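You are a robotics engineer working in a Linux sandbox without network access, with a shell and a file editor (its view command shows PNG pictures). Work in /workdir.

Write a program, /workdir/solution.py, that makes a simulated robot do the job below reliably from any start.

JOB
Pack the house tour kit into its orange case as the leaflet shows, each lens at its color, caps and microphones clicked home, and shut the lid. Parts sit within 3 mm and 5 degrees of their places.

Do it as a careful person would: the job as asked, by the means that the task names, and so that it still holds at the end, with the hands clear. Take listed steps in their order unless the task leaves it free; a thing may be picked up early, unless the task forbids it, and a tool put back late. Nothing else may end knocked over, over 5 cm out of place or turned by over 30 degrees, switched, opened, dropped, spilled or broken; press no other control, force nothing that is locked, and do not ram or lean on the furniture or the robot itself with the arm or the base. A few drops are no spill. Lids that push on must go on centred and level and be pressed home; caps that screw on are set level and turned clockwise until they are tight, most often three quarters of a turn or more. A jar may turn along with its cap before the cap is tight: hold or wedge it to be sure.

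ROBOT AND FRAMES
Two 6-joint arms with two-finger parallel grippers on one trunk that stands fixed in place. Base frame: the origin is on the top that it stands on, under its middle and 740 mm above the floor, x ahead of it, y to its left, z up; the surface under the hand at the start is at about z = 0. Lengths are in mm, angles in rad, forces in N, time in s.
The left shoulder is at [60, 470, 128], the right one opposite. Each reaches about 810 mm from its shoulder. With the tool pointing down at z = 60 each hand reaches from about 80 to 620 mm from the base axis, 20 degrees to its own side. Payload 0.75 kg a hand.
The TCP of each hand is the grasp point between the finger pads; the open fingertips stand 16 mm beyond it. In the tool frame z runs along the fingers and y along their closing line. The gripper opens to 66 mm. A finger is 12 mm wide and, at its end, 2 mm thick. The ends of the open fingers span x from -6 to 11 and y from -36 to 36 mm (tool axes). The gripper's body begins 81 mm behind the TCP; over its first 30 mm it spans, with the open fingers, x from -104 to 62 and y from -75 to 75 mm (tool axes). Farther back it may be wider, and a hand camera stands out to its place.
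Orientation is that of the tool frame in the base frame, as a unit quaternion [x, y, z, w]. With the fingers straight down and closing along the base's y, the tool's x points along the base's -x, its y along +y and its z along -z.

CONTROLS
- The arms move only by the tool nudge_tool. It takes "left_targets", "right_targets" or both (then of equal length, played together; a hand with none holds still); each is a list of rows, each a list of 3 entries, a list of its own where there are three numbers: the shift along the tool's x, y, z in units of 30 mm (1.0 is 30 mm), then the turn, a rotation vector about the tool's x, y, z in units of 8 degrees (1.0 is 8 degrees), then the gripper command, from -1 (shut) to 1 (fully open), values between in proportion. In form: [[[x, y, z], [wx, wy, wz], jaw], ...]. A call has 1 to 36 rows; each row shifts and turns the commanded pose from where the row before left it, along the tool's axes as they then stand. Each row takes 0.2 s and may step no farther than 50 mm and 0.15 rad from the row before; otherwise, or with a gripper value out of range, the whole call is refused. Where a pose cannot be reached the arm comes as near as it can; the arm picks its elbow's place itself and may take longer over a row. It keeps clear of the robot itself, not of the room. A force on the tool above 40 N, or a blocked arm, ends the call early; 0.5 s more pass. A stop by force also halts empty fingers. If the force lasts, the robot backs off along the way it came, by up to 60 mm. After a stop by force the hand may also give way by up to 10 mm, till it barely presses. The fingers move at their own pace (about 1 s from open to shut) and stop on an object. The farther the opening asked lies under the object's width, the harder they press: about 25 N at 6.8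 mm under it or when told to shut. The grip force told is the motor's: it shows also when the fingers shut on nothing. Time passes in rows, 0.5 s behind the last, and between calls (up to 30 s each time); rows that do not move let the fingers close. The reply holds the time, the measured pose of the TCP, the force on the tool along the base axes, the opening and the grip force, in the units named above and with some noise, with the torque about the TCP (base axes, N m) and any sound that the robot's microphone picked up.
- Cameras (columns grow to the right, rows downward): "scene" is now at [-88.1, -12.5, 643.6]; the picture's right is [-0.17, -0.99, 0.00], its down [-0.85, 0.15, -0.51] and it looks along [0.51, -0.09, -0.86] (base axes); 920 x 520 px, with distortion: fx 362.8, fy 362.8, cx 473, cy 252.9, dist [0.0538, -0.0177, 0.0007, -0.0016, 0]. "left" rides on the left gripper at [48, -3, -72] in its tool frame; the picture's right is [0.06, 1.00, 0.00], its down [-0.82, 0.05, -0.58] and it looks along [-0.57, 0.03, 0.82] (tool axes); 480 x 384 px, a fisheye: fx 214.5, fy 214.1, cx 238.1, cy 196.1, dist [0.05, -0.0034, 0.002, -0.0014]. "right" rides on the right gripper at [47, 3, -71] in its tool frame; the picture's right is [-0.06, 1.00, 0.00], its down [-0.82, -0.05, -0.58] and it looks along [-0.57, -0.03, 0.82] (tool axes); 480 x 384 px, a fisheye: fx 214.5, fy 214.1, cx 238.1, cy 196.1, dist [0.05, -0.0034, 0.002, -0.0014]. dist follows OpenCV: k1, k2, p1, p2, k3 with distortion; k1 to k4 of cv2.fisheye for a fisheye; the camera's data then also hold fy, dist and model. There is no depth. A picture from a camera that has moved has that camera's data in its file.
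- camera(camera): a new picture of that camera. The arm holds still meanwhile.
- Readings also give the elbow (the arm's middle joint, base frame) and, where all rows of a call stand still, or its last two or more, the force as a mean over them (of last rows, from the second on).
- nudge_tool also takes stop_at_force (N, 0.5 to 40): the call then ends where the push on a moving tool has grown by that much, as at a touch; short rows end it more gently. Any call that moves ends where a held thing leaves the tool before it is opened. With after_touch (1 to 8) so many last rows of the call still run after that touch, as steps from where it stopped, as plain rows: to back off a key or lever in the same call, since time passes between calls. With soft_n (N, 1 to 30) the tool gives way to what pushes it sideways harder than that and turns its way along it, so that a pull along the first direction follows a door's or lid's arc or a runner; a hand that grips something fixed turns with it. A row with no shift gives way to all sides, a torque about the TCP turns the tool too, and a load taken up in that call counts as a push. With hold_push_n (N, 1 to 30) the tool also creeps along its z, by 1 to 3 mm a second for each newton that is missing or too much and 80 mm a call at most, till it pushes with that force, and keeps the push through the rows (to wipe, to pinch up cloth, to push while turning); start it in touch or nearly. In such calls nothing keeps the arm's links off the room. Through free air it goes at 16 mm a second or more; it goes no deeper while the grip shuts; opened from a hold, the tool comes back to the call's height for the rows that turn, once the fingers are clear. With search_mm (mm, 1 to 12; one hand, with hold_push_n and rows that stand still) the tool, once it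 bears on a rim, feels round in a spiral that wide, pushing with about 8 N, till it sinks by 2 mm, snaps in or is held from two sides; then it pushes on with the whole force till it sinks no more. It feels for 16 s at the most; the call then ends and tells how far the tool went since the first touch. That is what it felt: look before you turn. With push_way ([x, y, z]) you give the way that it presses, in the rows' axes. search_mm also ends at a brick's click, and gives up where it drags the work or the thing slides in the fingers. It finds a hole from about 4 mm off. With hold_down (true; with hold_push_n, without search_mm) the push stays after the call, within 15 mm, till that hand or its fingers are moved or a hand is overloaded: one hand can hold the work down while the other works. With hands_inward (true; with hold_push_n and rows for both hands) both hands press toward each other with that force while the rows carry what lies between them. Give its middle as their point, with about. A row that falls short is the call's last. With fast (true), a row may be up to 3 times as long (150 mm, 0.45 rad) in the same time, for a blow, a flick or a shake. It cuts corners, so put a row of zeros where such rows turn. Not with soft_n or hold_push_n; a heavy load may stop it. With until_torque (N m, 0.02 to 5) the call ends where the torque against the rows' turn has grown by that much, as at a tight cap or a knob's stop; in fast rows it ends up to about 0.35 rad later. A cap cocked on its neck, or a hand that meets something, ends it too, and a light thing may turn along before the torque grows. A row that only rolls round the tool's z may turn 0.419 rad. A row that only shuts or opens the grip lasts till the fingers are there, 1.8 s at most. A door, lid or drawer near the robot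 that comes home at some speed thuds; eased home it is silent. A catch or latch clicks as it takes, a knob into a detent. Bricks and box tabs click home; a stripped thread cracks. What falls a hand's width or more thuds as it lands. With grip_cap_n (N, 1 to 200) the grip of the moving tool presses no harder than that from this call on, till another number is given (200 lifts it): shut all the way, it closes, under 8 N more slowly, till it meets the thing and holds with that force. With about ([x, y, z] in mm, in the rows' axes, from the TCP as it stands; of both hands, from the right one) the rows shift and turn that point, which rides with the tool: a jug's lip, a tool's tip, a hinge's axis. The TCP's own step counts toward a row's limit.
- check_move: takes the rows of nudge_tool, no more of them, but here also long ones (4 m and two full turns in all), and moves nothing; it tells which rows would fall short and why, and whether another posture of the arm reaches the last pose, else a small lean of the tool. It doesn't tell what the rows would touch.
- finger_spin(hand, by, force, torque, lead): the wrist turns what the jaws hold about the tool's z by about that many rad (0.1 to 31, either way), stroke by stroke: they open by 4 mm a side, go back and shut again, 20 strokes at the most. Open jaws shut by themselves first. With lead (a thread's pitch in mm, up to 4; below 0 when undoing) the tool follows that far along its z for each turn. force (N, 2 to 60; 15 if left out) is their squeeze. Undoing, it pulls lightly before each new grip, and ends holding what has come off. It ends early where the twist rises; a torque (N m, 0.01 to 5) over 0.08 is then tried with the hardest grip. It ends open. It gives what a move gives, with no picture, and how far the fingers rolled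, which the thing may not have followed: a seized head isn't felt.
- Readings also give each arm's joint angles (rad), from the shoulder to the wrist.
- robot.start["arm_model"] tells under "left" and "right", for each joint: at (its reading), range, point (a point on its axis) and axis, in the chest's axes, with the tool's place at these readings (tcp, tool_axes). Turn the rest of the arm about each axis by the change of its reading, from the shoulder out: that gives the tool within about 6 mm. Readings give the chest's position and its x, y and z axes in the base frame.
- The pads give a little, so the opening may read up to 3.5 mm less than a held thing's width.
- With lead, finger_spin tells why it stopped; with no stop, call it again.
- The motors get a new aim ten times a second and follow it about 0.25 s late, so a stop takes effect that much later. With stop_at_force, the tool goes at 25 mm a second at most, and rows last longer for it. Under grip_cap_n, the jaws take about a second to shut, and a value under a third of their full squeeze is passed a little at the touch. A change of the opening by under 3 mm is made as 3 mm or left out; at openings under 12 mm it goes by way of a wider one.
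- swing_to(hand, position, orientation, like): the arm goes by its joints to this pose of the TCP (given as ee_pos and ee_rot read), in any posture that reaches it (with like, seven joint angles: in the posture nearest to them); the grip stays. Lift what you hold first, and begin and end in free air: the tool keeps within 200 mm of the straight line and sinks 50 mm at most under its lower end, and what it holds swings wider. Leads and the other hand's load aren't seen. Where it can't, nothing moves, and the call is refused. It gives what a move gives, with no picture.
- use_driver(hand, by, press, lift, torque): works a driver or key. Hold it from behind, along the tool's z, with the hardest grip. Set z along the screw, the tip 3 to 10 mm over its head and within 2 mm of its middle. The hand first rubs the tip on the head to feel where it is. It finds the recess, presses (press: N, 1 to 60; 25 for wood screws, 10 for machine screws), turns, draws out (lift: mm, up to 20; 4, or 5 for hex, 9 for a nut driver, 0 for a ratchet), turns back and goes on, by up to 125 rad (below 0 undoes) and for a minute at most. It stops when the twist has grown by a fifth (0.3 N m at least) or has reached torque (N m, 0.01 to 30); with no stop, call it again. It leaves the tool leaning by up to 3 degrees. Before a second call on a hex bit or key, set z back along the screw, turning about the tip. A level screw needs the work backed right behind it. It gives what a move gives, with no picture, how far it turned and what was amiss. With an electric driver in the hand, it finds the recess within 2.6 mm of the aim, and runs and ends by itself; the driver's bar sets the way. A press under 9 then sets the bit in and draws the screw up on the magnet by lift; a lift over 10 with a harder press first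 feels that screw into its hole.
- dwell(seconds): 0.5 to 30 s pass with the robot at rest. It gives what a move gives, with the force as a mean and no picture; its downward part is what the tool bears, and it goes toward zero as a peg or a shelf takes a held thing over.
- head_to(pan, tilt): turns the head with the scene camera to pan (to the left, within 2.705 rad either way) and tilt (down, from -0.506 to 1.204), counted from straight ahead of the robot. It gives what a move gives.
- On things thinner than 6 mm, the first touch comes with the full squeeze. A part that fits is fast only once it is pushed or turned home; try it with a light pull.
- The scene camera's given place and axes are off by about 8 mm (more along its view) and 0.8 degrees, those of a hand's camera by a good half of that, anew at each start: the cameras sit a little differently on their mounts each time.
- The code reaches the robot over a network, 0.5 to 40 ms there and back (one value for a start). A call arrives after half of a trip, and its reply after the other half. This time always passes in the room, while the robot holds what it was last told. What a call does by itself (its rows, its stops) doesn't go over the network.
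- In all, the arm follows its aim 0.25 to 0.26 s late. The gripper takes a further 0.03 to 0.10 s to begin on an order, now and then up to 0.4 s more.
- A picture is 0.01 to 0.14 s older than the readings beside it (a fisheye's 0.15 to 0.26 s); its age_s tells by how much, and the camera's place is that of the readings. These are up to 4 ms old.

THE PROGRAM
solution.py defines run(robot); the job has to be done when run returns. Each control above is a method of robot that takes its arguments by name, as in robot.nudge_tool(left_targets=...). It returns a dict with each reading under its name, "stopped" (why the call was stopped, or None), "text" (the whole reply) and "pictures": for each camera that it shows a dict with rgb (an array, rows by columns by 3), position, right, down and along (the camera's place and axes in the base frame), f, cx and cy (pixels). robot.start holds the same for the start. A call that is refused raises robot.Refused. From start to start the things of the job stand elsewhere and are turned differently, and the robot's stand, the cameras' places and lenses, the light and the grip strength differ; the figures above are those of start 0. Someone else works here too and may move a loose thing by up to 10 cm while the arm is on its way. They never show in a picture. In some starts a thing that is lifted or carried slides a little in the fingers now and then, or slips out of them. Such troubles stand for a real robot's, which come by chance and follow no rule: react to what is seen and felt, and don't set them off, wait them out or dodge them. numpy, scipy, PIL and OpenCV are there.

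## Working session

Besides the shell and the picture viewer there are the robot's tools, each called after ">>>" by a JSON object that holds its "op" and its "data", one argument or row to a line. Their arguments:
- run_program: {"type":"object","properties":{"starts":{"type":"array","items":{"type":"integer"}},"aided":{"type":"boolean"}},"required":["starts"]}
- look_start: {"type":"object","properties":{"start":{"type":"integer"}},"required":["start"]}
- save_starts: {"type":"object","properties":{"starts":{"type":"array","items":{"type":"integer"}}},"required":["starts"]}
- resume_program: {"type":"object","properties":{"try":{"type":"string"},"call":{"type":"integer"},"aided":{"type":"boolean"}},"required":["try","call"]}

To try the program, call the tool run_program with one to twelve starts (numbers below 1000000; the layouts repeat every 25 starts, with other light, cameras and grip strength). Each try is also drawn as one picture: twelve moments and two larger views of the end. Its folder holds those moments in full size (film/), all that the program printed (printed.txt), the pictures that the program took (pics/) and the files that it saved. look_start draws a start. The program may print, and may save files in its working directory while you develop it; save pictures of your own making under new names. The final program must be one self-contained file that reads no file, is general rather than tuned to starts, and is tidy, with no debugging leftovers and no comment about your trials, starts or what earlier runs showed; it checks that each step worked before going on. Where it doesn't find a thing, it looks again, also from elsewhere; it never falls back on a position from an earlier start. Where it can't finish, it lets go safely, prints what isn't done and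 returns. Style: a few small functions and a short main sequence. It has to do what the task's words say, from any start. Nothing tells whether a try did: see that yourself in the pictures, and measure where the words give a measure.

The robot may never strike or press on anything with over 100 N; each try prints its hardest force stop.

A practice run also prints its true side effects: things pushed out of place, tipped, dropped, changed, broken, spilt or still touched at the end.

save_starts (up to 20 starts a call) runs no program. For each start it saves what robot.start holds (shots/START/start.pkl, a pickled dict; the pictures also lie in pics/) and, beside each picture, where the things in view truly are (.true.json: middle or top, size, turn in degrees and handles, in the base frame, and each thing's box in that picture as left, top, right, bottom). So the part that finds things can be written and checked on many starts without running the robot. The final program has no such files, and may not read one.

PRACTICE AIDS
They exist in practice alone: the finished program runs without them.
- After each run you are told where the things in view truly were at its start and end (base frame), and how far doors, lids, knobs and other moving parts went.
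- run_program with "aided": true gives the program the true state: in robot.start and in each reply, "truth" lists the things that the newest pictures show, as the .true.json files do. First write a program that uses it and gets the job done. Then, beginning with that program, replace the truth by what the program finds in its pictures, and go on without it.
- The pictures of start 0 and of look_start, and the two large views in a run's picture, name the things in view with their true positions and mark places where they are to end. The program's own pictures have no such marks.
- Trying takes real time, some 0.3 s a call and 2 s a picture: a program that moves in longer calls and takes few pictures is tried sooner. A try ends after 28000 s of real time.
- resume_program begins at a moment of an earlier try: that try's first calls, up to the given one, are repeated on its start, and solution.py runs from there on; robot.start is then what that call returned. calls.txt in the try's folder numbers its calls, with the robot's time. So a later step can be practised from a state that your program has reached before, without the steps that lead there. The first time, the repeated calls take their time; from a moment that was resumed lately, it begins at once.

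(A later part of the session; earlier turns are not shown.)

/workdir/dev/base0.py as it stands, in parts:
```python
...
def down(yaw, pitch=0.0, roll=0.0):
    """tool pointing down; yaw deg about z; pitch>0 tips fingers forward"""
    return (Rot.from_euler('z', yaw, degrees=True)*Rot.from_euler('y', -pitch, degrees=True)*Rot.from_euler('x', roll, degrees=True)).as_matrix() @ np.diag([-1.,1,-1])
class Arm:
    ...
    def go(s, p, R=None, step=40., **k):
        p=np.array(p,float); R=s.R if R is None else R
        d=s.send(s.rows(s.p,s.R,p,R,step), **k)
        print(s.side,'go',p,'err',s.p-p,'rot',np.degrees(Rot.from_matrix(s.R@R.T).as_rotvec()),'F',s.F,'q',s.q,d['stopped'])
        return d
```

```bash
cd /workdir; head -c 2500 runs/004_start2/printed.txt; ls runs/004_start2 runs/004_start2/pics; head -5 runs/004_start2/calls.txt | cut -c1-200
cat > dev/mont.py <<'EOF'
import sys
from PIL import Image, ImageDraw
def mont(files, out, cols=3, scale=1.0, rot=False, crop=None):
    ims=[Image.open(f).convert('RGB') for f in files]
    if crop: ims=[m.crop(crop) for m in ims]
    if rot: ims=[m.rotate(180) for m in ims]
    ims=[m.resize((int(m.width*scale),int(m.height*scale)),Image.LANCZOS) for m in ims]
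    w=max(m.width for m in ims); h=max(m.height for m in ims)
    W=Image.new('RGB',(w*cols,h*((len(ims)+cols-1)//cols)))
    for i,m in enumerate(ims):
        W.paste(m,((i%cols)*w,(i//cols)*h)); ImageDraw.Draw(W).text(((i%cols)*w+3,(i//cols)*h+3),files[i].split('/')[-1],fill=(255,255,0))
    W.save(out)
if __name__=='__main__':
    import argparse
    a=argparse.ArgumentParser(); a.add_argument('f',nargs='+'); a.add_argument('-o',default='/workdir/v/a.png'); a.add_argument('-c',type=int,default=3); a.add_argument('-s',type=float,default=1); a.add_argument('-r',action='store_true'); a.add_argument('-k',type=int,nargs=4)
    a=a.parse_args(); mont(a.f,a.o,a.c,a.s,a.r,a.k)
EOF
python3 dev/mont.py $(ls runs/004_start2/pics/*left.png | tail -9) -r -s 1.3
```

```text
/workdir/runs/004_start2 ['.link', 'solution.py', 'printed.txt', 'pics']
['Refused', 'start']
left go [400. 386. 280.] err [-4.3 -0.5 -2.7] rot [-0.24  0.82  0.09] F [-1.4 -0.2 -1.7] q [ 0.27 -0.14  0.    1.57 -0.04  1.55  0.27] None
t: 1.1
left_ee_pos: [395.7, 385.5, 277.3]
left_ee_rot: [-0.001, 0.997, -0.002, 0.08]
left_wrist_force: [-1.4, -0.2, -1.7]
left_moment: [-0.01, 0.08, -0.06]
left_grip_width: 66.1
left_grip_force: 0.1
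left_joint angles: [0.269, -0.138, 0.0, 1.571, -0.04, 1.553, 0.269]
left_elbow: [77.1, 465.1, 433.0]
right_ee_pos: [395.5, -471.0, 203.2]
right_ee_rot: [-0.002, 1.0, -0.003, -0.007]
right_wrist_force: [0.3, 0.7, -0.4]
right_moment: [0.01, 0.0, -0.01]
right_grip_width: 66.1
right_grip_force: 0.1
right_joint angles: [0.002, -0.066, 0.0, 1.731, -0.005, 1.491, -0.002]
right_elbow: [99.9, -469.9, 430.9]
left joints allow a turn about the tool's z of: [3.316, -2.793]
chest position: [0.2, -0.0, 127.8]
chest axes: [[1.0, 0.0, 0.0], [0.0, 1.0, 0.0], [0.0, 0.0, 1.0]]
head pan, tilt: [-0.185, 1.086]
dict_keys(['stopped', 'text', 't', 'left_ee_pos', 'left_ee_rot', 'left_wrist_force', 'left_moment', 'left_grip_width', 'left_grip_force', 'left_joint angles', 'left_elbow', 'right_ee_pos', 'right_ee_rot', 'right_wrist_force', 'right_moment', 'right_grip_width', 'right_grip_force', 'right_joint angles', 'right_elbow', "left joints allow a turn about the tool's z of", 'chest position', 'chest axes', 'head pan, tilt', 'truth', 'pictures']) dict_keys([])
[396.2 385.5 277.6]
[396.3 385.5 277.7]
left go [530. 500. 290.] err [1.9 0.3 2.1] rot [-0.32  0.12 -0.12] F [-2.5  0.2 -1. ] q [-0.09 -0.04  0.    1.57  0.08  0.93 -0.12] None
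left go [490. 500. 205.] err [ 6.  -0.4 -3.1] rot [-0.28  0.38 -0.23] F [ 4.2 -0.6  0. ] q [-0.1  -0.13  0.    1.96  0.12  0.62 -0.17] None
left go [440. 500. 130.] err [-0.7  0.3  1.8] rot [ 0.11 -0.35  0.04] F [2.7 0.3 0. ] q [-0.12 -0.22  0.    2.32  0.21  0.35 -0.29] None
left go [530. 386. 290.] err [-4.7  1.6 -2.1] rot [ 0.57 -0.6   0.45] F [-3.   0.6 -1.6] q [ 0.25 -0.04  0.    1.58 -0.21  0.92  0.32] None
left go [490. 386. 205.] err [ 2.9 -1.  -2. ] rot [0.32 0.85 0.12] F [ 3.2 -0.5  0.1] q [ 0.27 -0.1   0.    1.93 -0.28  0.68  0.44] None
left go [440. 386. 130.] err [1.2 0.4 3.8] rot [-0.15  0.12  0.07] F [ 3.4 -1.5 -0.6] q [ 0.32 -0.18  0.    2.26 -0.49  0.43  0.7 ] None
left go [530. 270. 290.] err [-5.3  1.2 -0.4] rot [ 0.08 -0.5  -0.22] F [-2.3  1.5 -1.5] q [ 0.53  0.1   0.    1.4  -0.39  1.04  0.62] None
left goruns/004_start2:
calls.txt
film
film.png
pics
printed.txt
solution.py

runs/004_start2/pics:
000_left.json
000_left.png
000_right.json
000_right.png
000_scene.json
000_scene.png
005_left.json
005_left.png
008_left.json
008_left.png
010_left.json
010_left.png
012_left.json
012_left.png
014_left.json
014_left.png
017_left.json
017_left.png
019_left.json
019_left.png
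021_left.json
021_left.png
023_left.json
023_left.png
028_right.json
028_right.png
030_right.json
030_right.png
031_scene.json
031_scene.png
1 1.1 s nudge_tool
2 1.9 s nudge_tool
3 2.6 s nudge_tool
4 4.2 s nudge_tool
5 4.2 s camera
```

View /workdir/v/a.png

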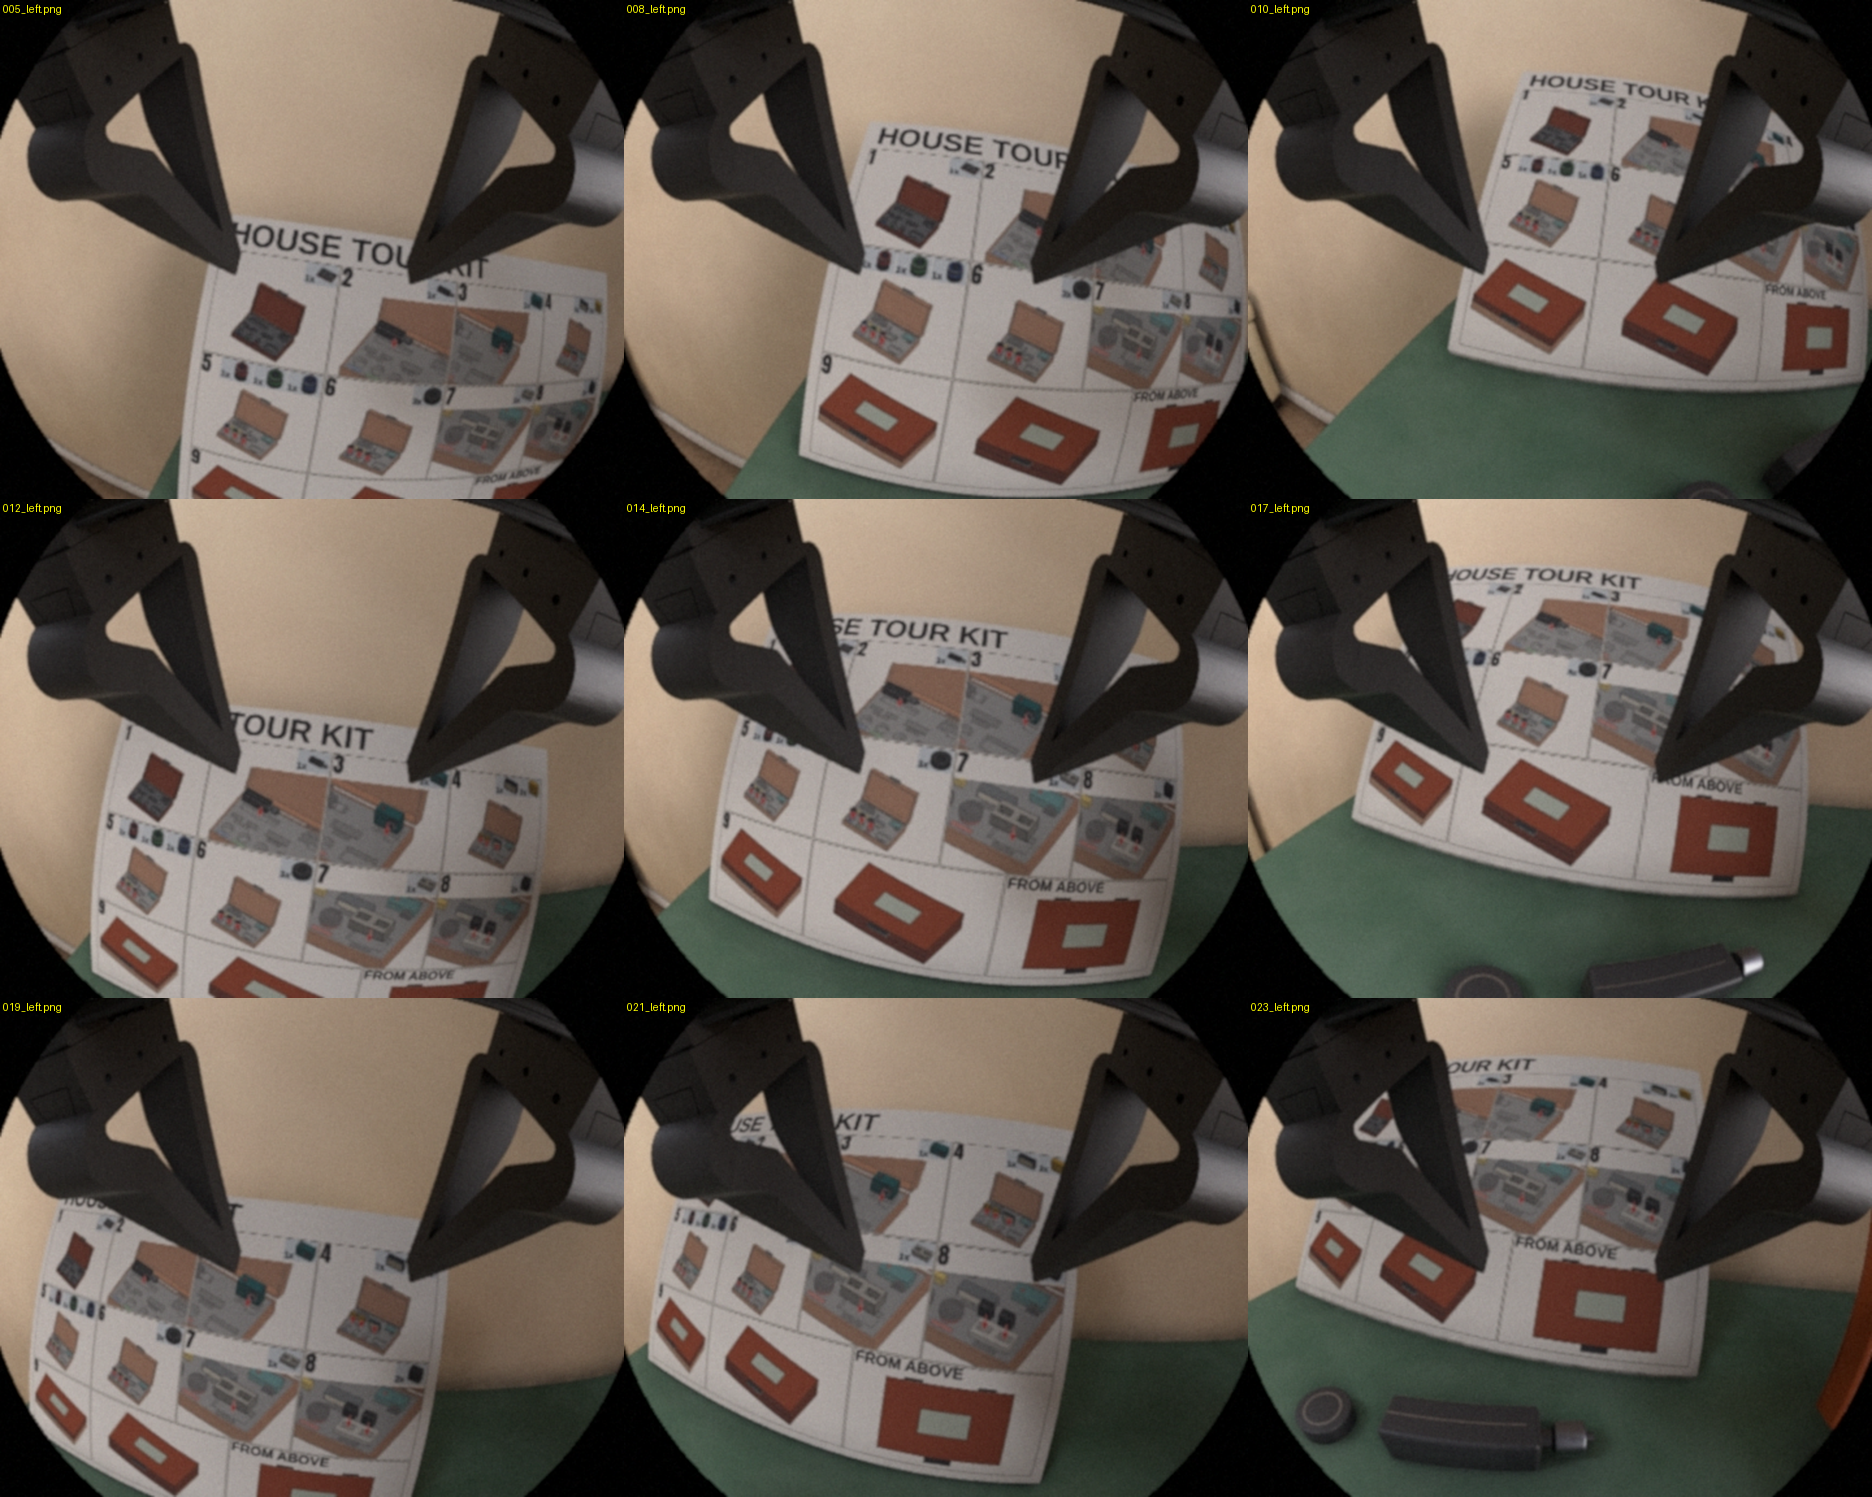

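```bash
cd /workdir; python3 dev/mont.py runs/004_start2/pics/028_right.png runs/004_start2/pics/030_right.png -r -s 1.9 -c 2
cat > dev/cam0.py <<'EOF'
import json, numpy as np, cv2
def load(f):
    d=json.load(open(f.replace('.png','.json'))); d['rgb']=cv2.imread(f)[:,:,::-1].copy(); return d
def KD(c): return np.array([[c['f'],0,c['cx']],[0,c['fy'],c['cy']],[0,0,1.]]), np.array(c['dist'],float)
def RC(c): return np.array([c['right'],c['down'],c['along']],float), np.array(c['position'],float)
def ray(c,uv):
    K,D=KD(c); uv=np.array(uv,float).reshape(-1,1,2)
    n=(cv2.fisheye.undistortPoints(uv,K,D) if c['model']=='fisheye' else cv2.undistortPoints(uv,K,D)).reshape(-1,2)
    r=np.c_[n,np.ones(len(n))]@RC(c)[0]; return r/np.linalg.norm(r,axis=1,keepdims=True)
def tri(obs):
    A=np.zeros((3,3)); b=np.zeros(3)
    for c,uv in obs:
        r=ray(c,uv)[0]; M=np.eye(3)-np.outer(r,r); A+=M; b+=M@RC(c)[1]
    return np.linalg.solve(A,b)
EOF
python3 - <<'EOF'
import sys; sys.path.insert(0,'/workdir/dev')
from cam0 import *
P='/workdir/runs/004_start2/pics/'
def uv(x,y,i): return (479-(x-624*(i%3))/1.3, 383-(y-499*(i//3))/1.3)
n=['005','008','010','012','014','017','019','021','023']; C=[load(P+k+'_left.png') for k in n]
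print('BL',tri([(C[i],uv(x,y,i)) for x,y,i in [(799,455,1),(1449,350,2),(92,970,3),(709,899,4),(1353,818,5)]]))
print('BR',tri([(C[i],uv(x,y,i)) for x,y,i in [(1152,974,4),(1798,893,5),(1041,1482,7),(1697,1375,8)]]))
print('TL',tri([(C[i],uv(x,y,i)) for x,y,i in [(868,123,1),(1521,71,2)]]))
print('TR',tri([(C[i],uv(x,y,i)) for x,y,i in [(606,273,0),(547,749,3)]]))
EOF
```

```text
BL [540.20396748 601.20882881  17.00231848]
BR [512.51889609 174.52142305  -0.8610185 ]
TL [631.69891014 557.12638751 258.94577585]
TR [660.03239479 167.55034368 250.98551438]
```

View /workdir/v/a.png

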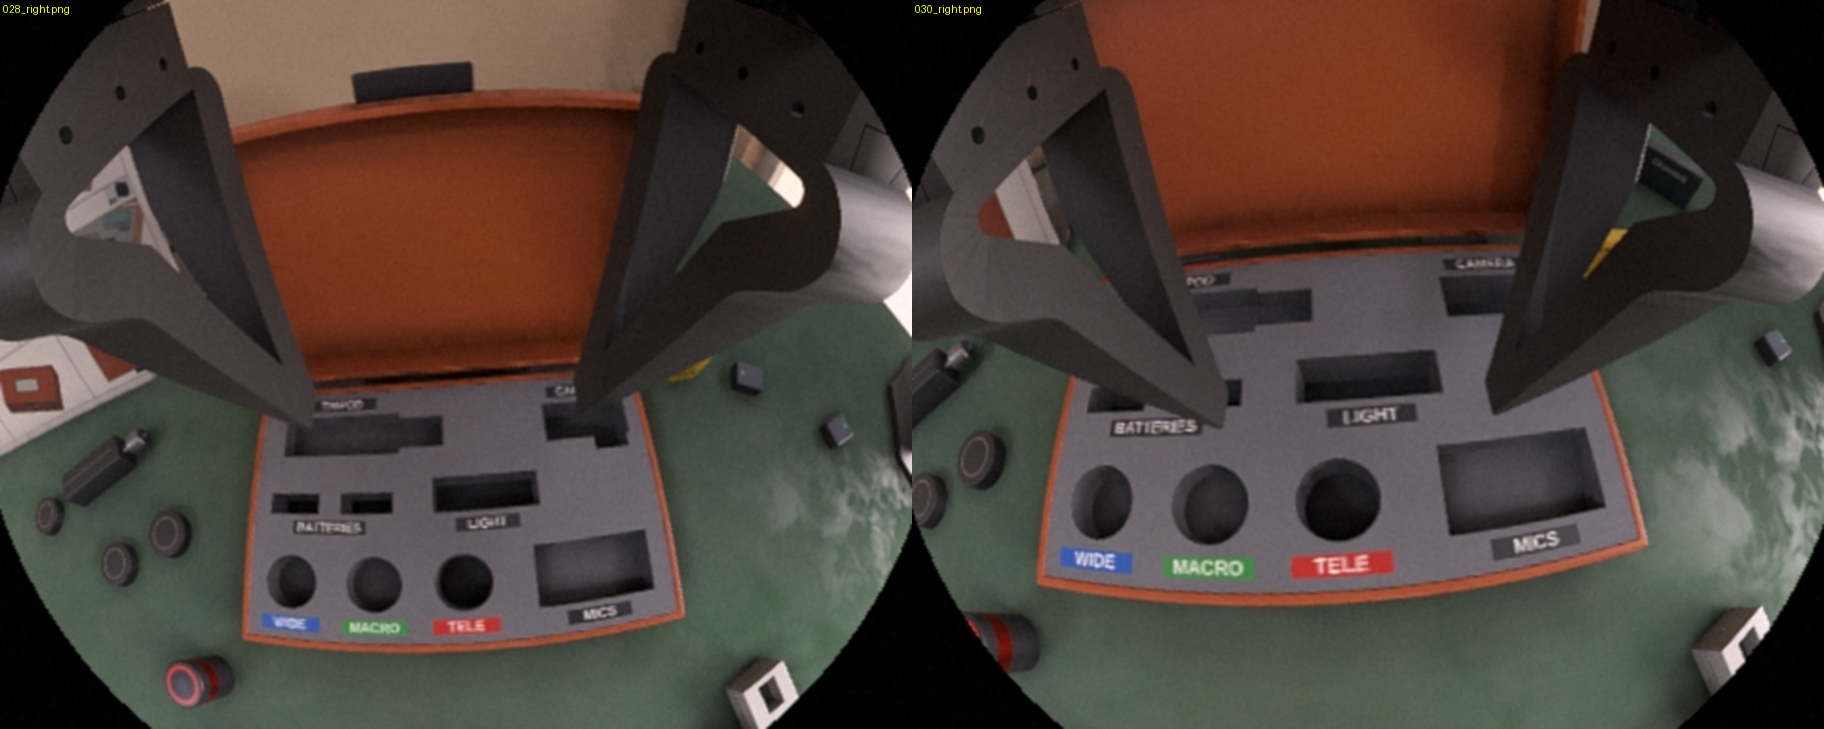

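```bash
cd /workdir; cat dev/base0.py > solution.py; cat >> solution.py <<'EOF'
def run(robot):
    L=Arm(robot,'left'); R=Arm(robot,'right')
    n=np.array([-0.89,0,0.455]); u=np.array([0.455,0,0.89])
    L.go([450,436,280],down(0,63))
    for s,ys in ((222,(436,336,236)),(135,(236,336,436,536))):
        for y in ys:
            L.go(np.array([514,y,0])+u*(s+32)+n*34,down(0,63)); robot.camera(camera='left')
    L.go([450,436,280],down(0,63))
    L.go([300,400,200],down(0,0))
    T=robot.start['truth']
    T=T['things'] if isinstance(T,dict) else T
    print(T)
    for A in (L,R):
      for t in T:
        c=np.array(t['centre'])
        if (c[1]>0)!=(A is L) or 'case' in t['name'] or 'leaf' in t['name'] or c[0]<100: continue
        if t['name']=='lens cap' and c[1]<400: continue
        print(t['name'])
        az=np.degrees(np.arctan2(c[1]-(470 if A is L else -470),c[0]-60))
        A.go([A.p[0],A.p[1],130])
        for dy in (-60,0,60):
            Rm=down(az+dy,0)
            A.go(np.array([c[0],c[1],t['foot_top_z'][1]+30 if t['foot_top_z'][1]>35 else 62])-Rm[:,0]*(5 if dy else 40),Rm); robot.camera(camera=A.side)
        A.go([A.p[0],A.p[1],130])
EOF
```

```text
(no output)
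```

>>> {"op": "run_program", "data": {
  "starts": [27],
  "aided": true
}}

```text
start 27: the program ran to its end; ended at 95 s after 105 calls; force stops 0; side effects: none; picture: runs/005_start27/film.png
truly, at the start (base frame, mm): orange kit case middle [284.0, 29.0, 18.0], turned -111.0 degrees; blue lens middle [148.0, 247.0, 17.0], turned 83.0 degrees; green lens middle [124.0, 320.0, 15.0], turned -80.0 degrees; red lens middle [230.0, 246.0, 21.0], turned -144.0 degrees; microphone charger middle [35.0, -102.0, 13.0], turned -2.0 degrees; camera battery middle [399.0, -184.0, 20.0], turned -149.0 degrees; camera battery middle [303.0, -188.0, 20.0], turned 71.0 degrees; video light middle [360.0, -361.0, 21.0], turned 22.0 degrees; tour camera middle [511.0, -314.0, 21.0], turned -95.0 degrees; folded tripod middle [430.0, 314.0, 14.0], turned -77.0 degrees; lens cap middle [348.0, 255.0, 6.0], turned -86.0 degrees; lens cap middle [338.0, 318.0, 6.0], turned 96.0 degrees; lens cap middle [408.0, 418.0, 6.0], turned -166.0 degrees; clip microphone middle [265.0, -246.0, 7.0], turned 136.0 degrees; clip microphone middle [173.0, -303.0, 7.0], turned -8.0 degrees; leaflet middle [609.0, 386.0, 133.0], turned -91.0 degrees
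truly, at the end (base frame, mm): orange kit case middle [294.0, 41.0, 18.0], turned -106.0 degrees; blue lens middle [148.0, 247.0, 17.0], turned 83.0 degrees; green lens middle [124.0, 320.0, 15.0], turned -80.0 degrees; red lens middle [230.0, 246.0, 21.0], turned -144.0 degrees; microphone charger middle [35.0, -102.0, 13.0], turned -2.0 degrees; camera battery middle [399.0, -184.0, 20.0], turned -149.0 degrees; camera battery middle [303.0, -188.0, 20.0], turned 71.0 degrees; video light middle [360.0, -361.0, 21.0], turned 22.0 degrees; tour camera middle [511.0, -314.0, 21.0], turned -95.0 degrees; folded tripod middle [430.0, 314.0, 14.0], turned -77.0 degrees; lens cap middle [348.0, 255.0, 6.0], turned -86.0 degrees; lens cap middle [338.0, 318.0, 6.0], turned 96.0 degrees; lens cap middle [408.0, 418.0, 6.0], turned -166.0 degrees; clip microphone middle [265.0, -246.0, 7.0], turned 136.0 degrees; clip microphone middle [173.0, -303.0, 7.0], turned -8.0 degrees; leaflet middle [609.0, 386.0, 133.0], turned -91.0 degrees
truly, parts that move: kit case lid turns from 0 (shut) to 105 (open) degrees: 105 at the start, 87 to 105 on the way, 87 at the end
] F [ 2.7  1.3 -1.1] q [ 0.36  0.04  0.    2.08 -0.01  1.03 -1.03] None
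right go [ 363.7 -355.5  130. ] err [-2.9 -0.5 -4.9] rot [-0.12  0.5   0.32] F [-0.5  0.1 -2.6] q [ 0.36 -0.05  0.    1.98 -0.01  1.23 -1.04] None
tour camera
right go [ 360.8 -356.   130. ] err [0.3 0.1 0.1] rot [-0.07  0.09  0.  ] F [ 0.7 -0.3 -1.9] q [ 0.36 -0.06  0.    1.97 -0.01  1.24 -1.04] None
right go [ 514.78 -317.27   72.  ] err [-1.28  3.07  9.1 ] rot [ 0.62 -0.97  0.53] F [-4.  -1.3 -0.6] q [0.33 0.47 0.   1.4  0.01 1.25 1.03] None
right go [ 548.8  -300.92   72.  ] err [ 1.8  -3.28  0.1 ] rot [-0.36  0.06 -1.02] F [-4.6 -0.7 -0.7] q [ 0.33  0.63  0.    1.15 -0.01  1.36  0.01] None
right go [ 511.95 -309.09   72.  ] err [ 1.45 -0.91 -9.4 ] rot [-0.52  1.35  0.37] F [ 4.1  1.4 -0.7] q [ 0.34  0.52  0.    1.37 -0.    1.27 -1.05] None
right go [ 513.4 -310.   130. ] err [-3.5 -0.3 -4.5] rot [-0.14  0.18  0.16] F [ 0.6  0.3 -1.3] q [ 0.34  0.46  0.    1.26 -0.    1.45 -1.05] None
clip microphone
right go [ 509.9 -310.3  130. ] err [ 0.2 -0.1 -0.4] rot [-0.07  0.09  0.09] F [ 1.3 -0.1 -1.5] q [ 0.34  0.46  0.    1.25 -0.    1.46 -1.05] None
right go [ 269.88 -247.08   62.  ] err [4.92 1.18 6.2 ] rot [ 0.28 -1.64  0.06] F [ 2.5  2.2 -0.4] q [ 0.82 -0.02  0.    2.16 -0.02  0.98  1.04] None
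right go [ 292.01 -216.49   62.  ] err [-1.81 -2.31  2.3 ] rot [ 0.35 -0.22  0.11] F [-2.1 -2.3 -0.2] q [ 0.83  0.08  0.    2.04  0.    1.01 -0.01] None
right go [ 263.49 -241.23   62.  ] err [ 1.51  1.03 -2.8 ] rot [-0.28  0.2  -0.7 ] F [ 1.7  1.7 -1.2] q [ 0.84  0.01  0.    2.16  0.    0.98 -1.02] None
right go [ 265.  -240.2  130. ] err [-2.9 -2.  -4.6] rot [-0.3   0.37  0.25] F [ 1.3  0.4 -1.9] q [ 0.84 -0.11  0.    2.04  0.    1.22 -1.02] None
clip microphone
right go [ 262.1 -242.2  130. ] err [0.4 0.7 0.7] rot [-0.09  0.07  0.16] F [ 0.4  0.9 -1.9] q [ 0.84 -0.11  0.    2.03  0.    1.24 -1.02] None
right go [ 177.99 -303.36   62.  ] err [3.61 2.46 4.5 ] rot [ 0.55 -0.59  0.65] F [1.2 1.9 0.2] q [ 0.95 -0.35  0.    2.5  -0.    0.98  1.01] None
right go [ 195.42 -269.87   62.  ] err [-2.82 -4.03 -0.2 ] rot [-0.1  -0.05 -0.79] F [-1.3 -2.   0.3] q [ 0.98 -0.22  0.    2.4  -0.    0.96  0.02] None
right go [ 170.81 -298.5    62.  ] err [ 3.49  4.7  -0.2 ] rot [ 0.42 -0.4   0.23] F [ 0.9  2.3 -0.1] q [ 1.   -0.33  0.    2.5  -0.    0.96 -1.03] None
right go [ 174.3 -293.8  130. ] err [-2.6 -3.  -5.1] rot [-0.49  0.3   0.25] F [ 0.5  0.6 -1.5] q [ 1.   -0.45  0.    2.36 -0.    1.23 -1.03] None
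```

```bash
cd /workdir; python3 dev/mont.py $(ls runs/005_start27/pics/*left.png | sed -n 2,8p) -r -s 2.2 -c 3 -k 100 0 380 230
```

```text
(no output)
```

View /workdir/v/a.png

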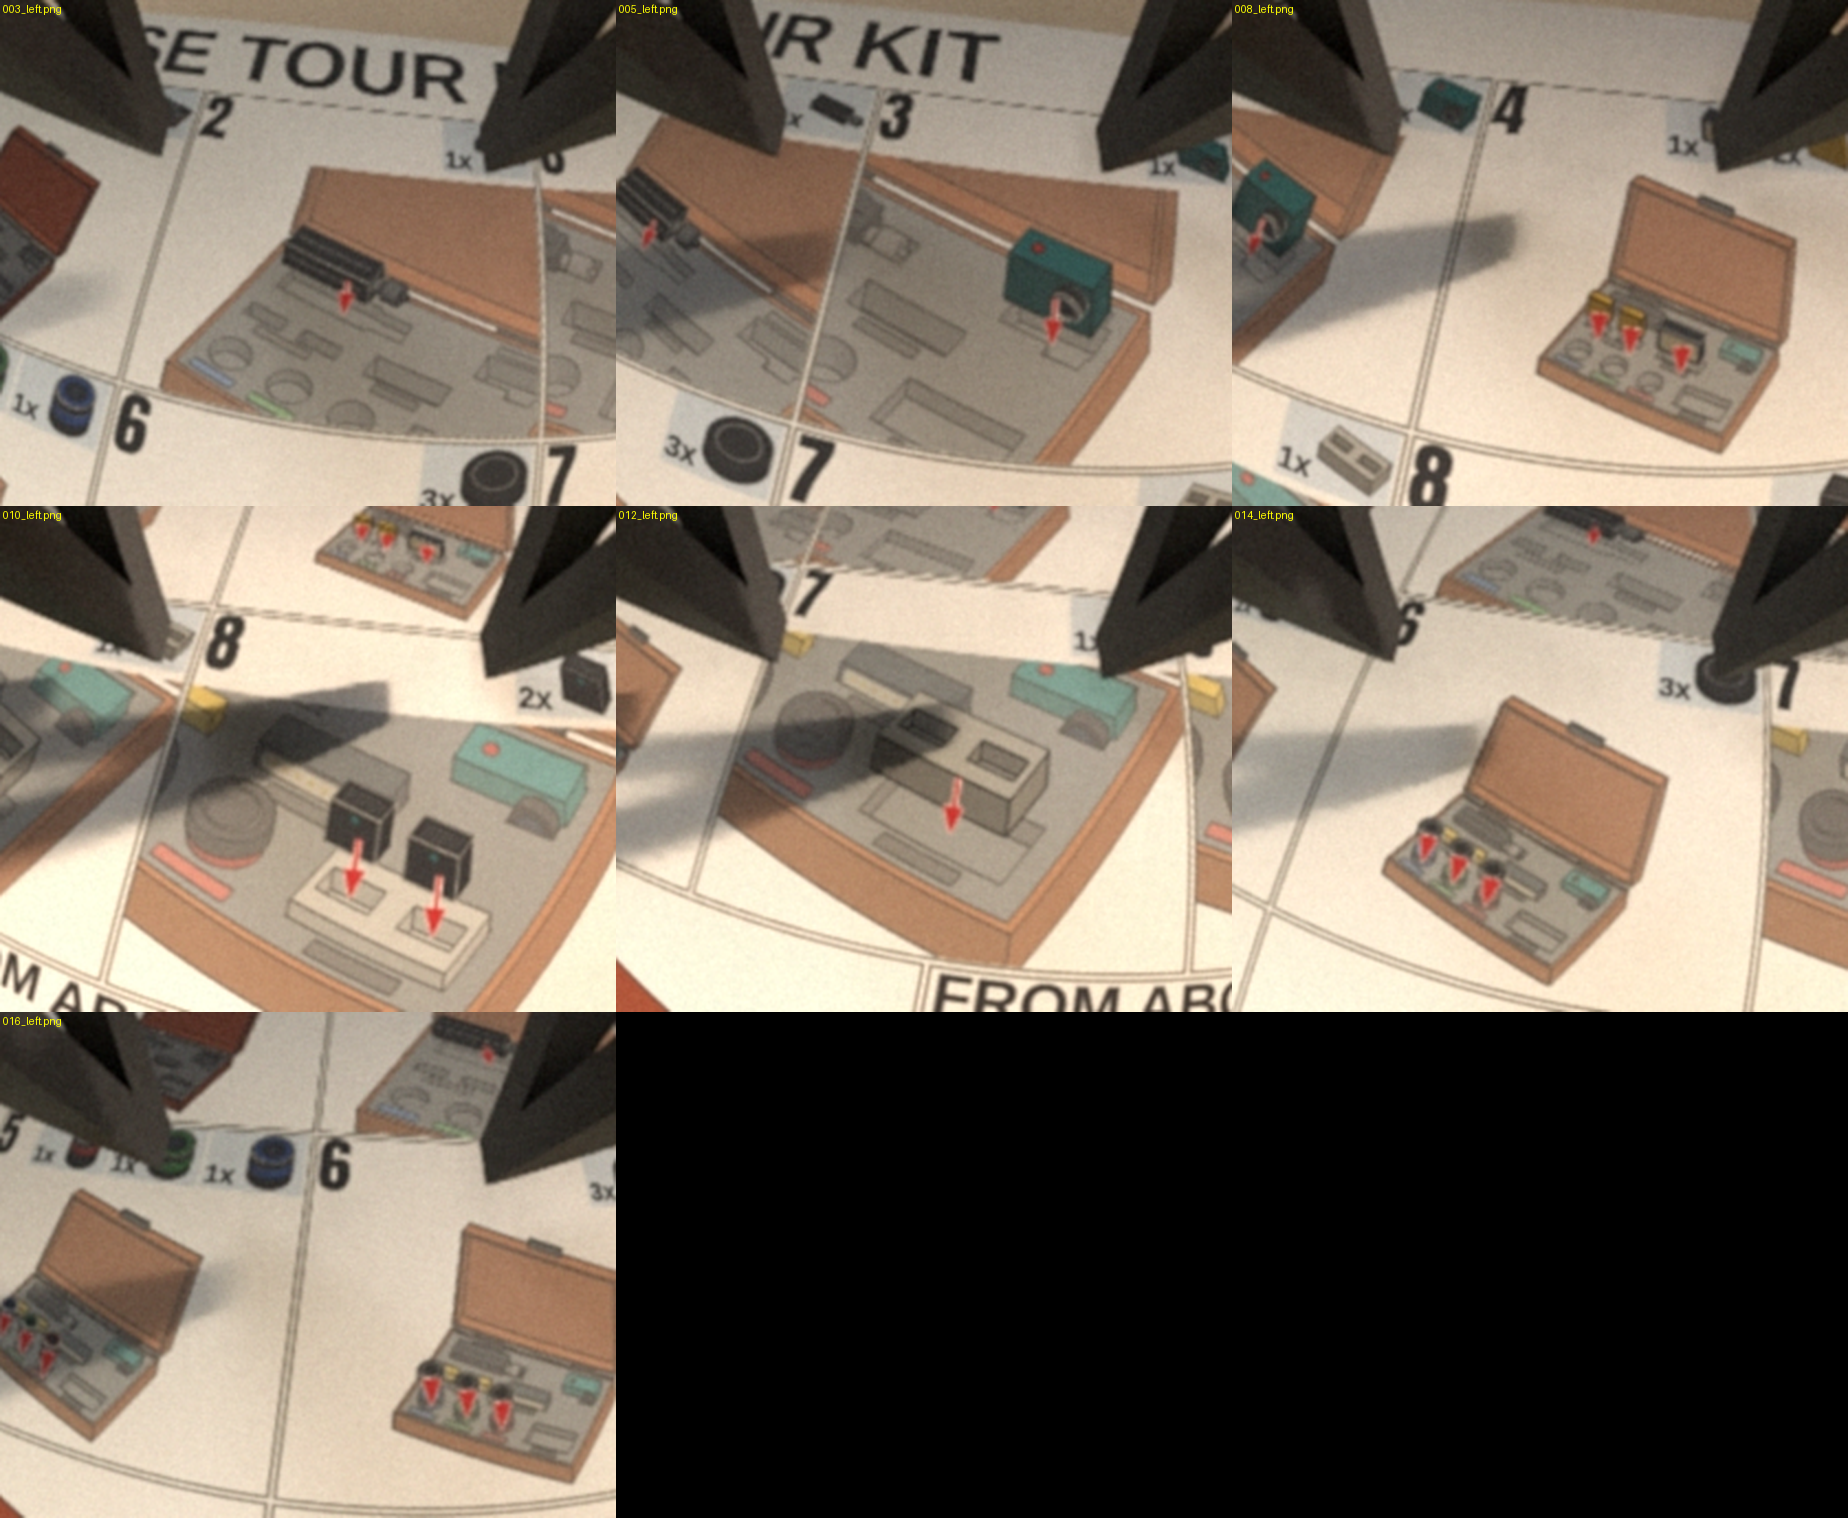

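```bash
cd /workdir; python3 dev/mont.py $(ls runs/005_start27/pics/*left.png | sed -n '9,11p;15,23p') $(ls runs/005_start27/pics/*right.png | sed -n '2,19p') -r -s 1.35 -c 6 -k 120 0 360 220
```

```text
(no output)
```

View /workdir/v/a.png

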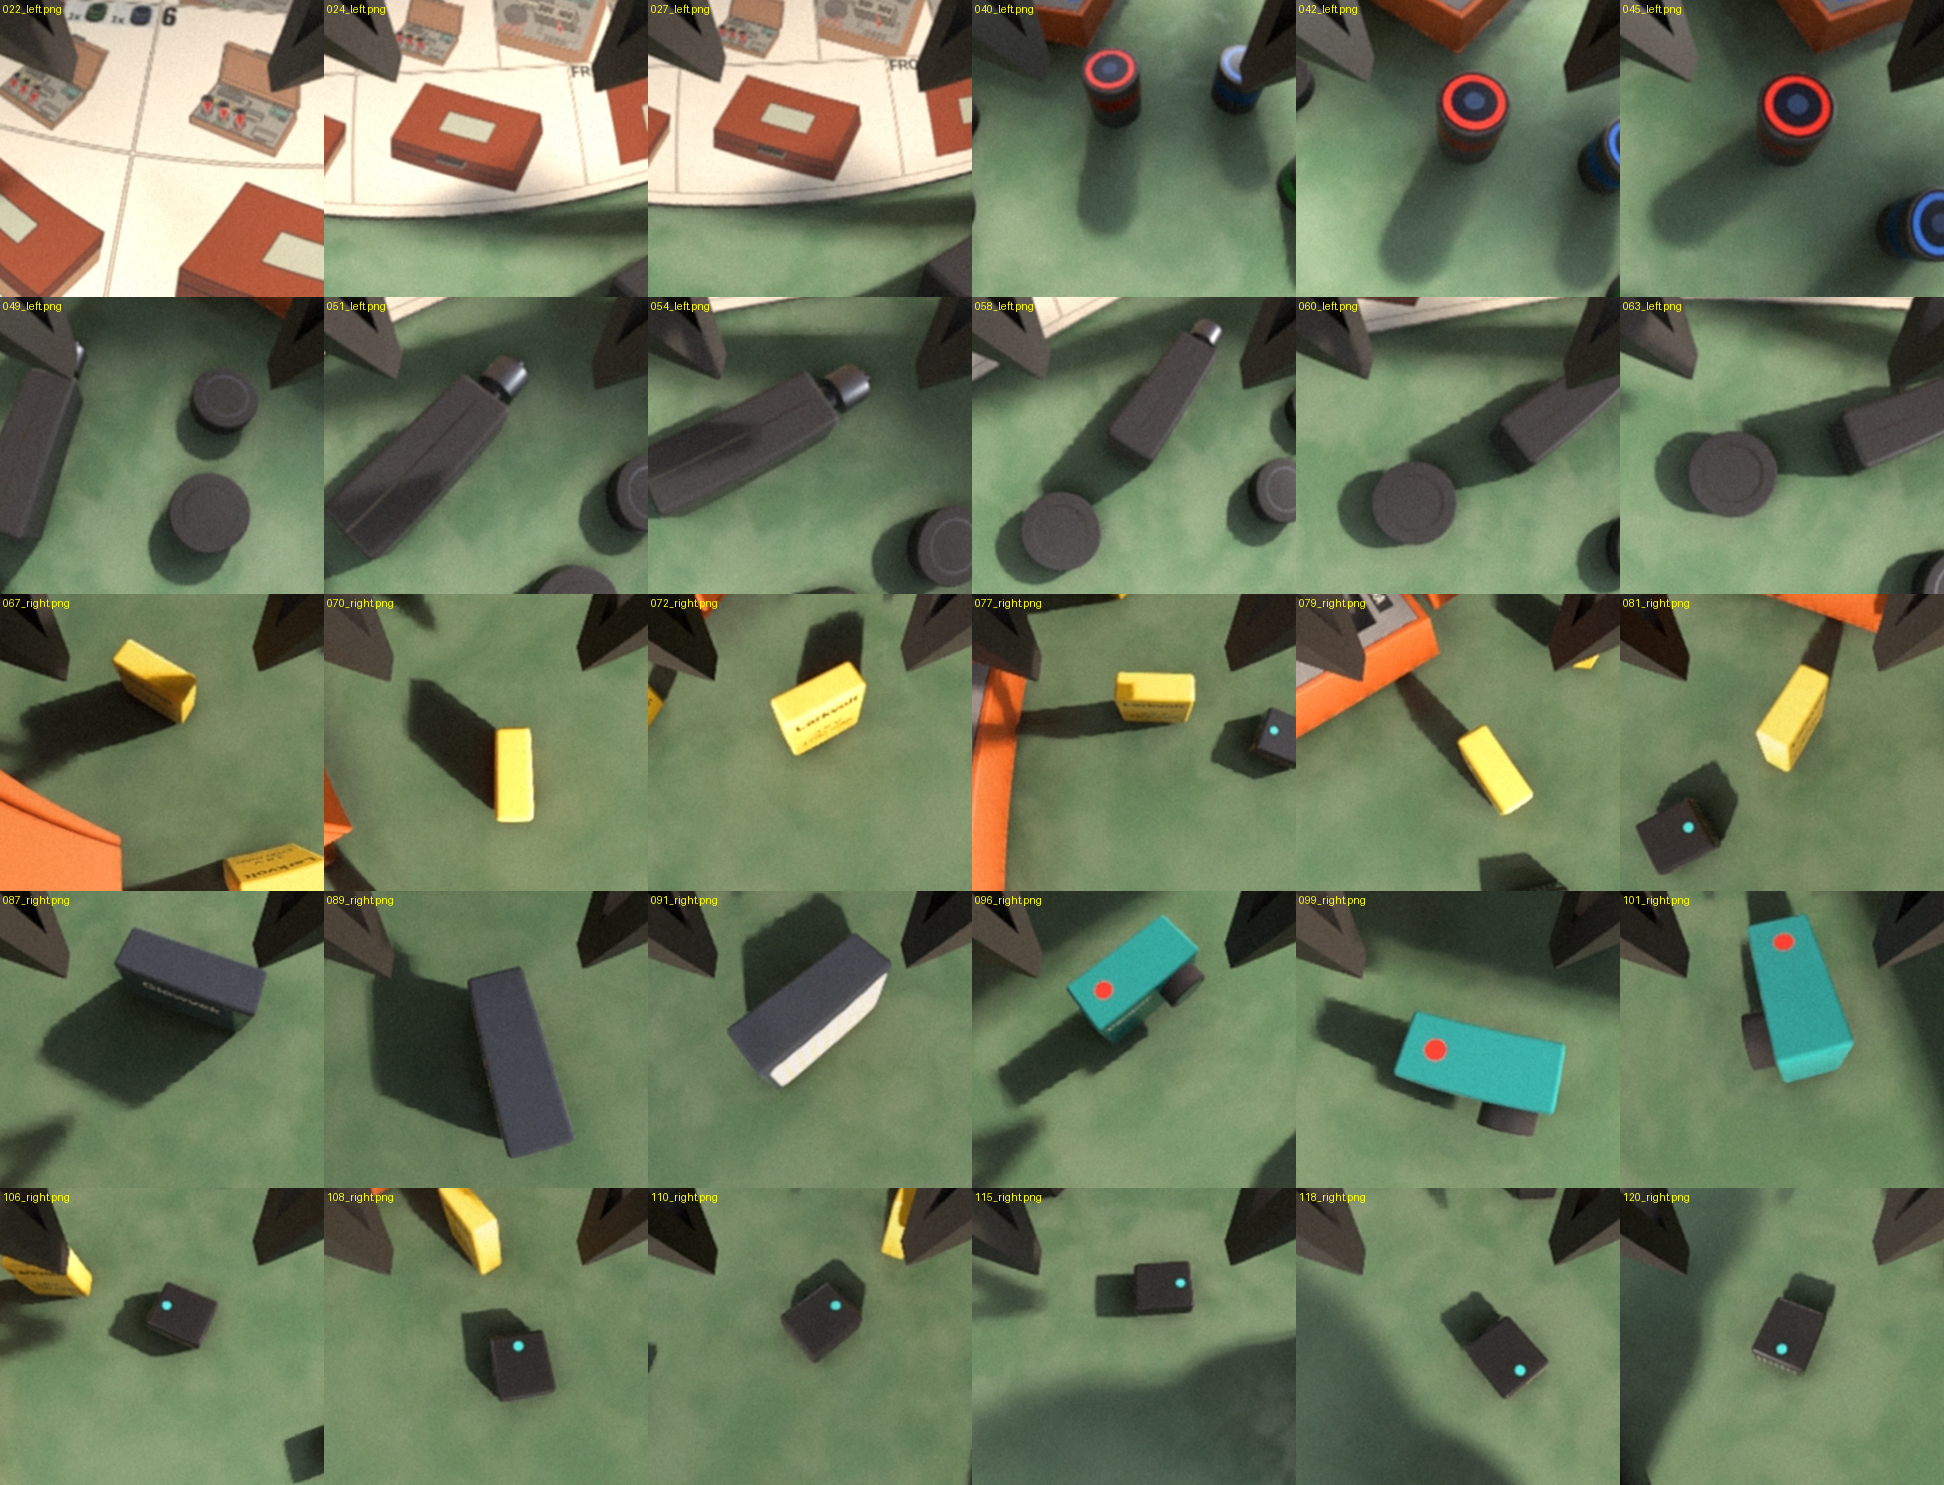

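```bash
cd /workdir; sed -n '8,11p;13,20p' runs/005_start27/printed.txt | cut -c1-200; ls runs/005_start27/film; python3 - <<'EOF'
from PIL import Image
import glob
for f in sorted(glob.glob('/workdir/runs/005_start27/film/*'))[:2]: print(f, Image.open(f).size)
EOF
```

```text
left go [559.73 536.   164.1 ] err [  0.77 -69.2    2.  ] rot [ 3.44  0.01 -1.66] F [ 2.6  0.  -0.5] q [ 0.01  0.05  0.    2.12 -3.07  0.12  3.01] None
left go [450. 436. 280.] err [ 77.4  25.5 -78.8] rot [-0.63 -0.34  0.15] F [ 3.9 -0.3 -0.9] q [ 0.03 -0.12  0.    2.18 -2.52  0.04  2.54] None
left go [300. 400. 200.] err [227.   61.3   1. ] rot [ -0.72 -63.34   0.72] F [ 3.1  0.1 -1.2] q [ 0.03 -0.12  0.    2.18 -2.48  0.04  2.51] None
[{'name': 'orange kit case', 'centre': [284.0, 29.0, 18.0], 'size': [280.0, 180.0, 36.0], 'yaw': -111.0, 'tilt': 0, 'foot_top_z': [0.0, 36.0]}, {'name': 'blue lens', 'centre': [148.0, 247.0, 17.0], 's
left go [527.  461.3 130. ] err [-2.2 -1.3  8.4] rot [ 1.88 -0.26 -0.86] F [ 1.1 -0.3  1.2] q [ 0.03  0.01  0.    2.29 -3.05  0.27  3.05] None
left go [144.89 243.09  62.  ] err [373.61 210.81  68.  ] rot [-68.2  -32.92 111.4 ] F [ 3.  -0.2 -1.6] q [ 0.04  0.01  0.    2.31 -3.05  0.27  3.05] None
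left go [162.68 209.79  62.  ] err [277.52 192.01  53.6 ] rot [-29.35 -42.06  45.96] F [ 2.3 -1.1 -1.1] q [ 0.18 -0.19  0.    2.45 -3.02 -0.02  2.87] None
left go [152.95 246.26  62.  ] err [282.75 153.24  53.7 ] rot [ -4.55 -48.67 -10.58] F [ 2.6 -1.3 -0.7] q [ 0.18 -0.21  0.    2.45 -3.   -0.04  2.84] None
left go [435.7 399.5 130. ] err [-4.   0.6 -5.1] rot [-0.37  0.68 -0.06] F [ 0.3 -0.8 -1.8] q [ 0.18 -0.24  0.    2.44 -3.01 -0.1   2.85] None
green lens
left go [431.7 400.1 130. ] err [-0.5 -0.4 -0.8] rot [0.1  0.03 0.06] F [ 0.7 -0.5 -1.5] q [ 0.18 -0.26  0.    2.43 -3.03 -0.13  2.88] None
left go [121. 316.  62.] err [90.6 22.3 21.4] rot [-14.63  -7.05  27.05] F [ 2.5 -1.6  0.3] q [ 0.65 -0.61  0.    2.64 -3.06 -0.84  2.  ] None
00_0s.png
01_12s.png
02_17s.png
03_28s.png
04_34s.png
05_45s.png
06_52s.png
07_63s.png
08_68s.png
09_81s.png
10_86s.png
11_95s.png
/workdir/runs/005_start27/film/00_0s.png (640, 400)
/workdir/runs/005_start27/film/01_12s.png (640, 400)
```

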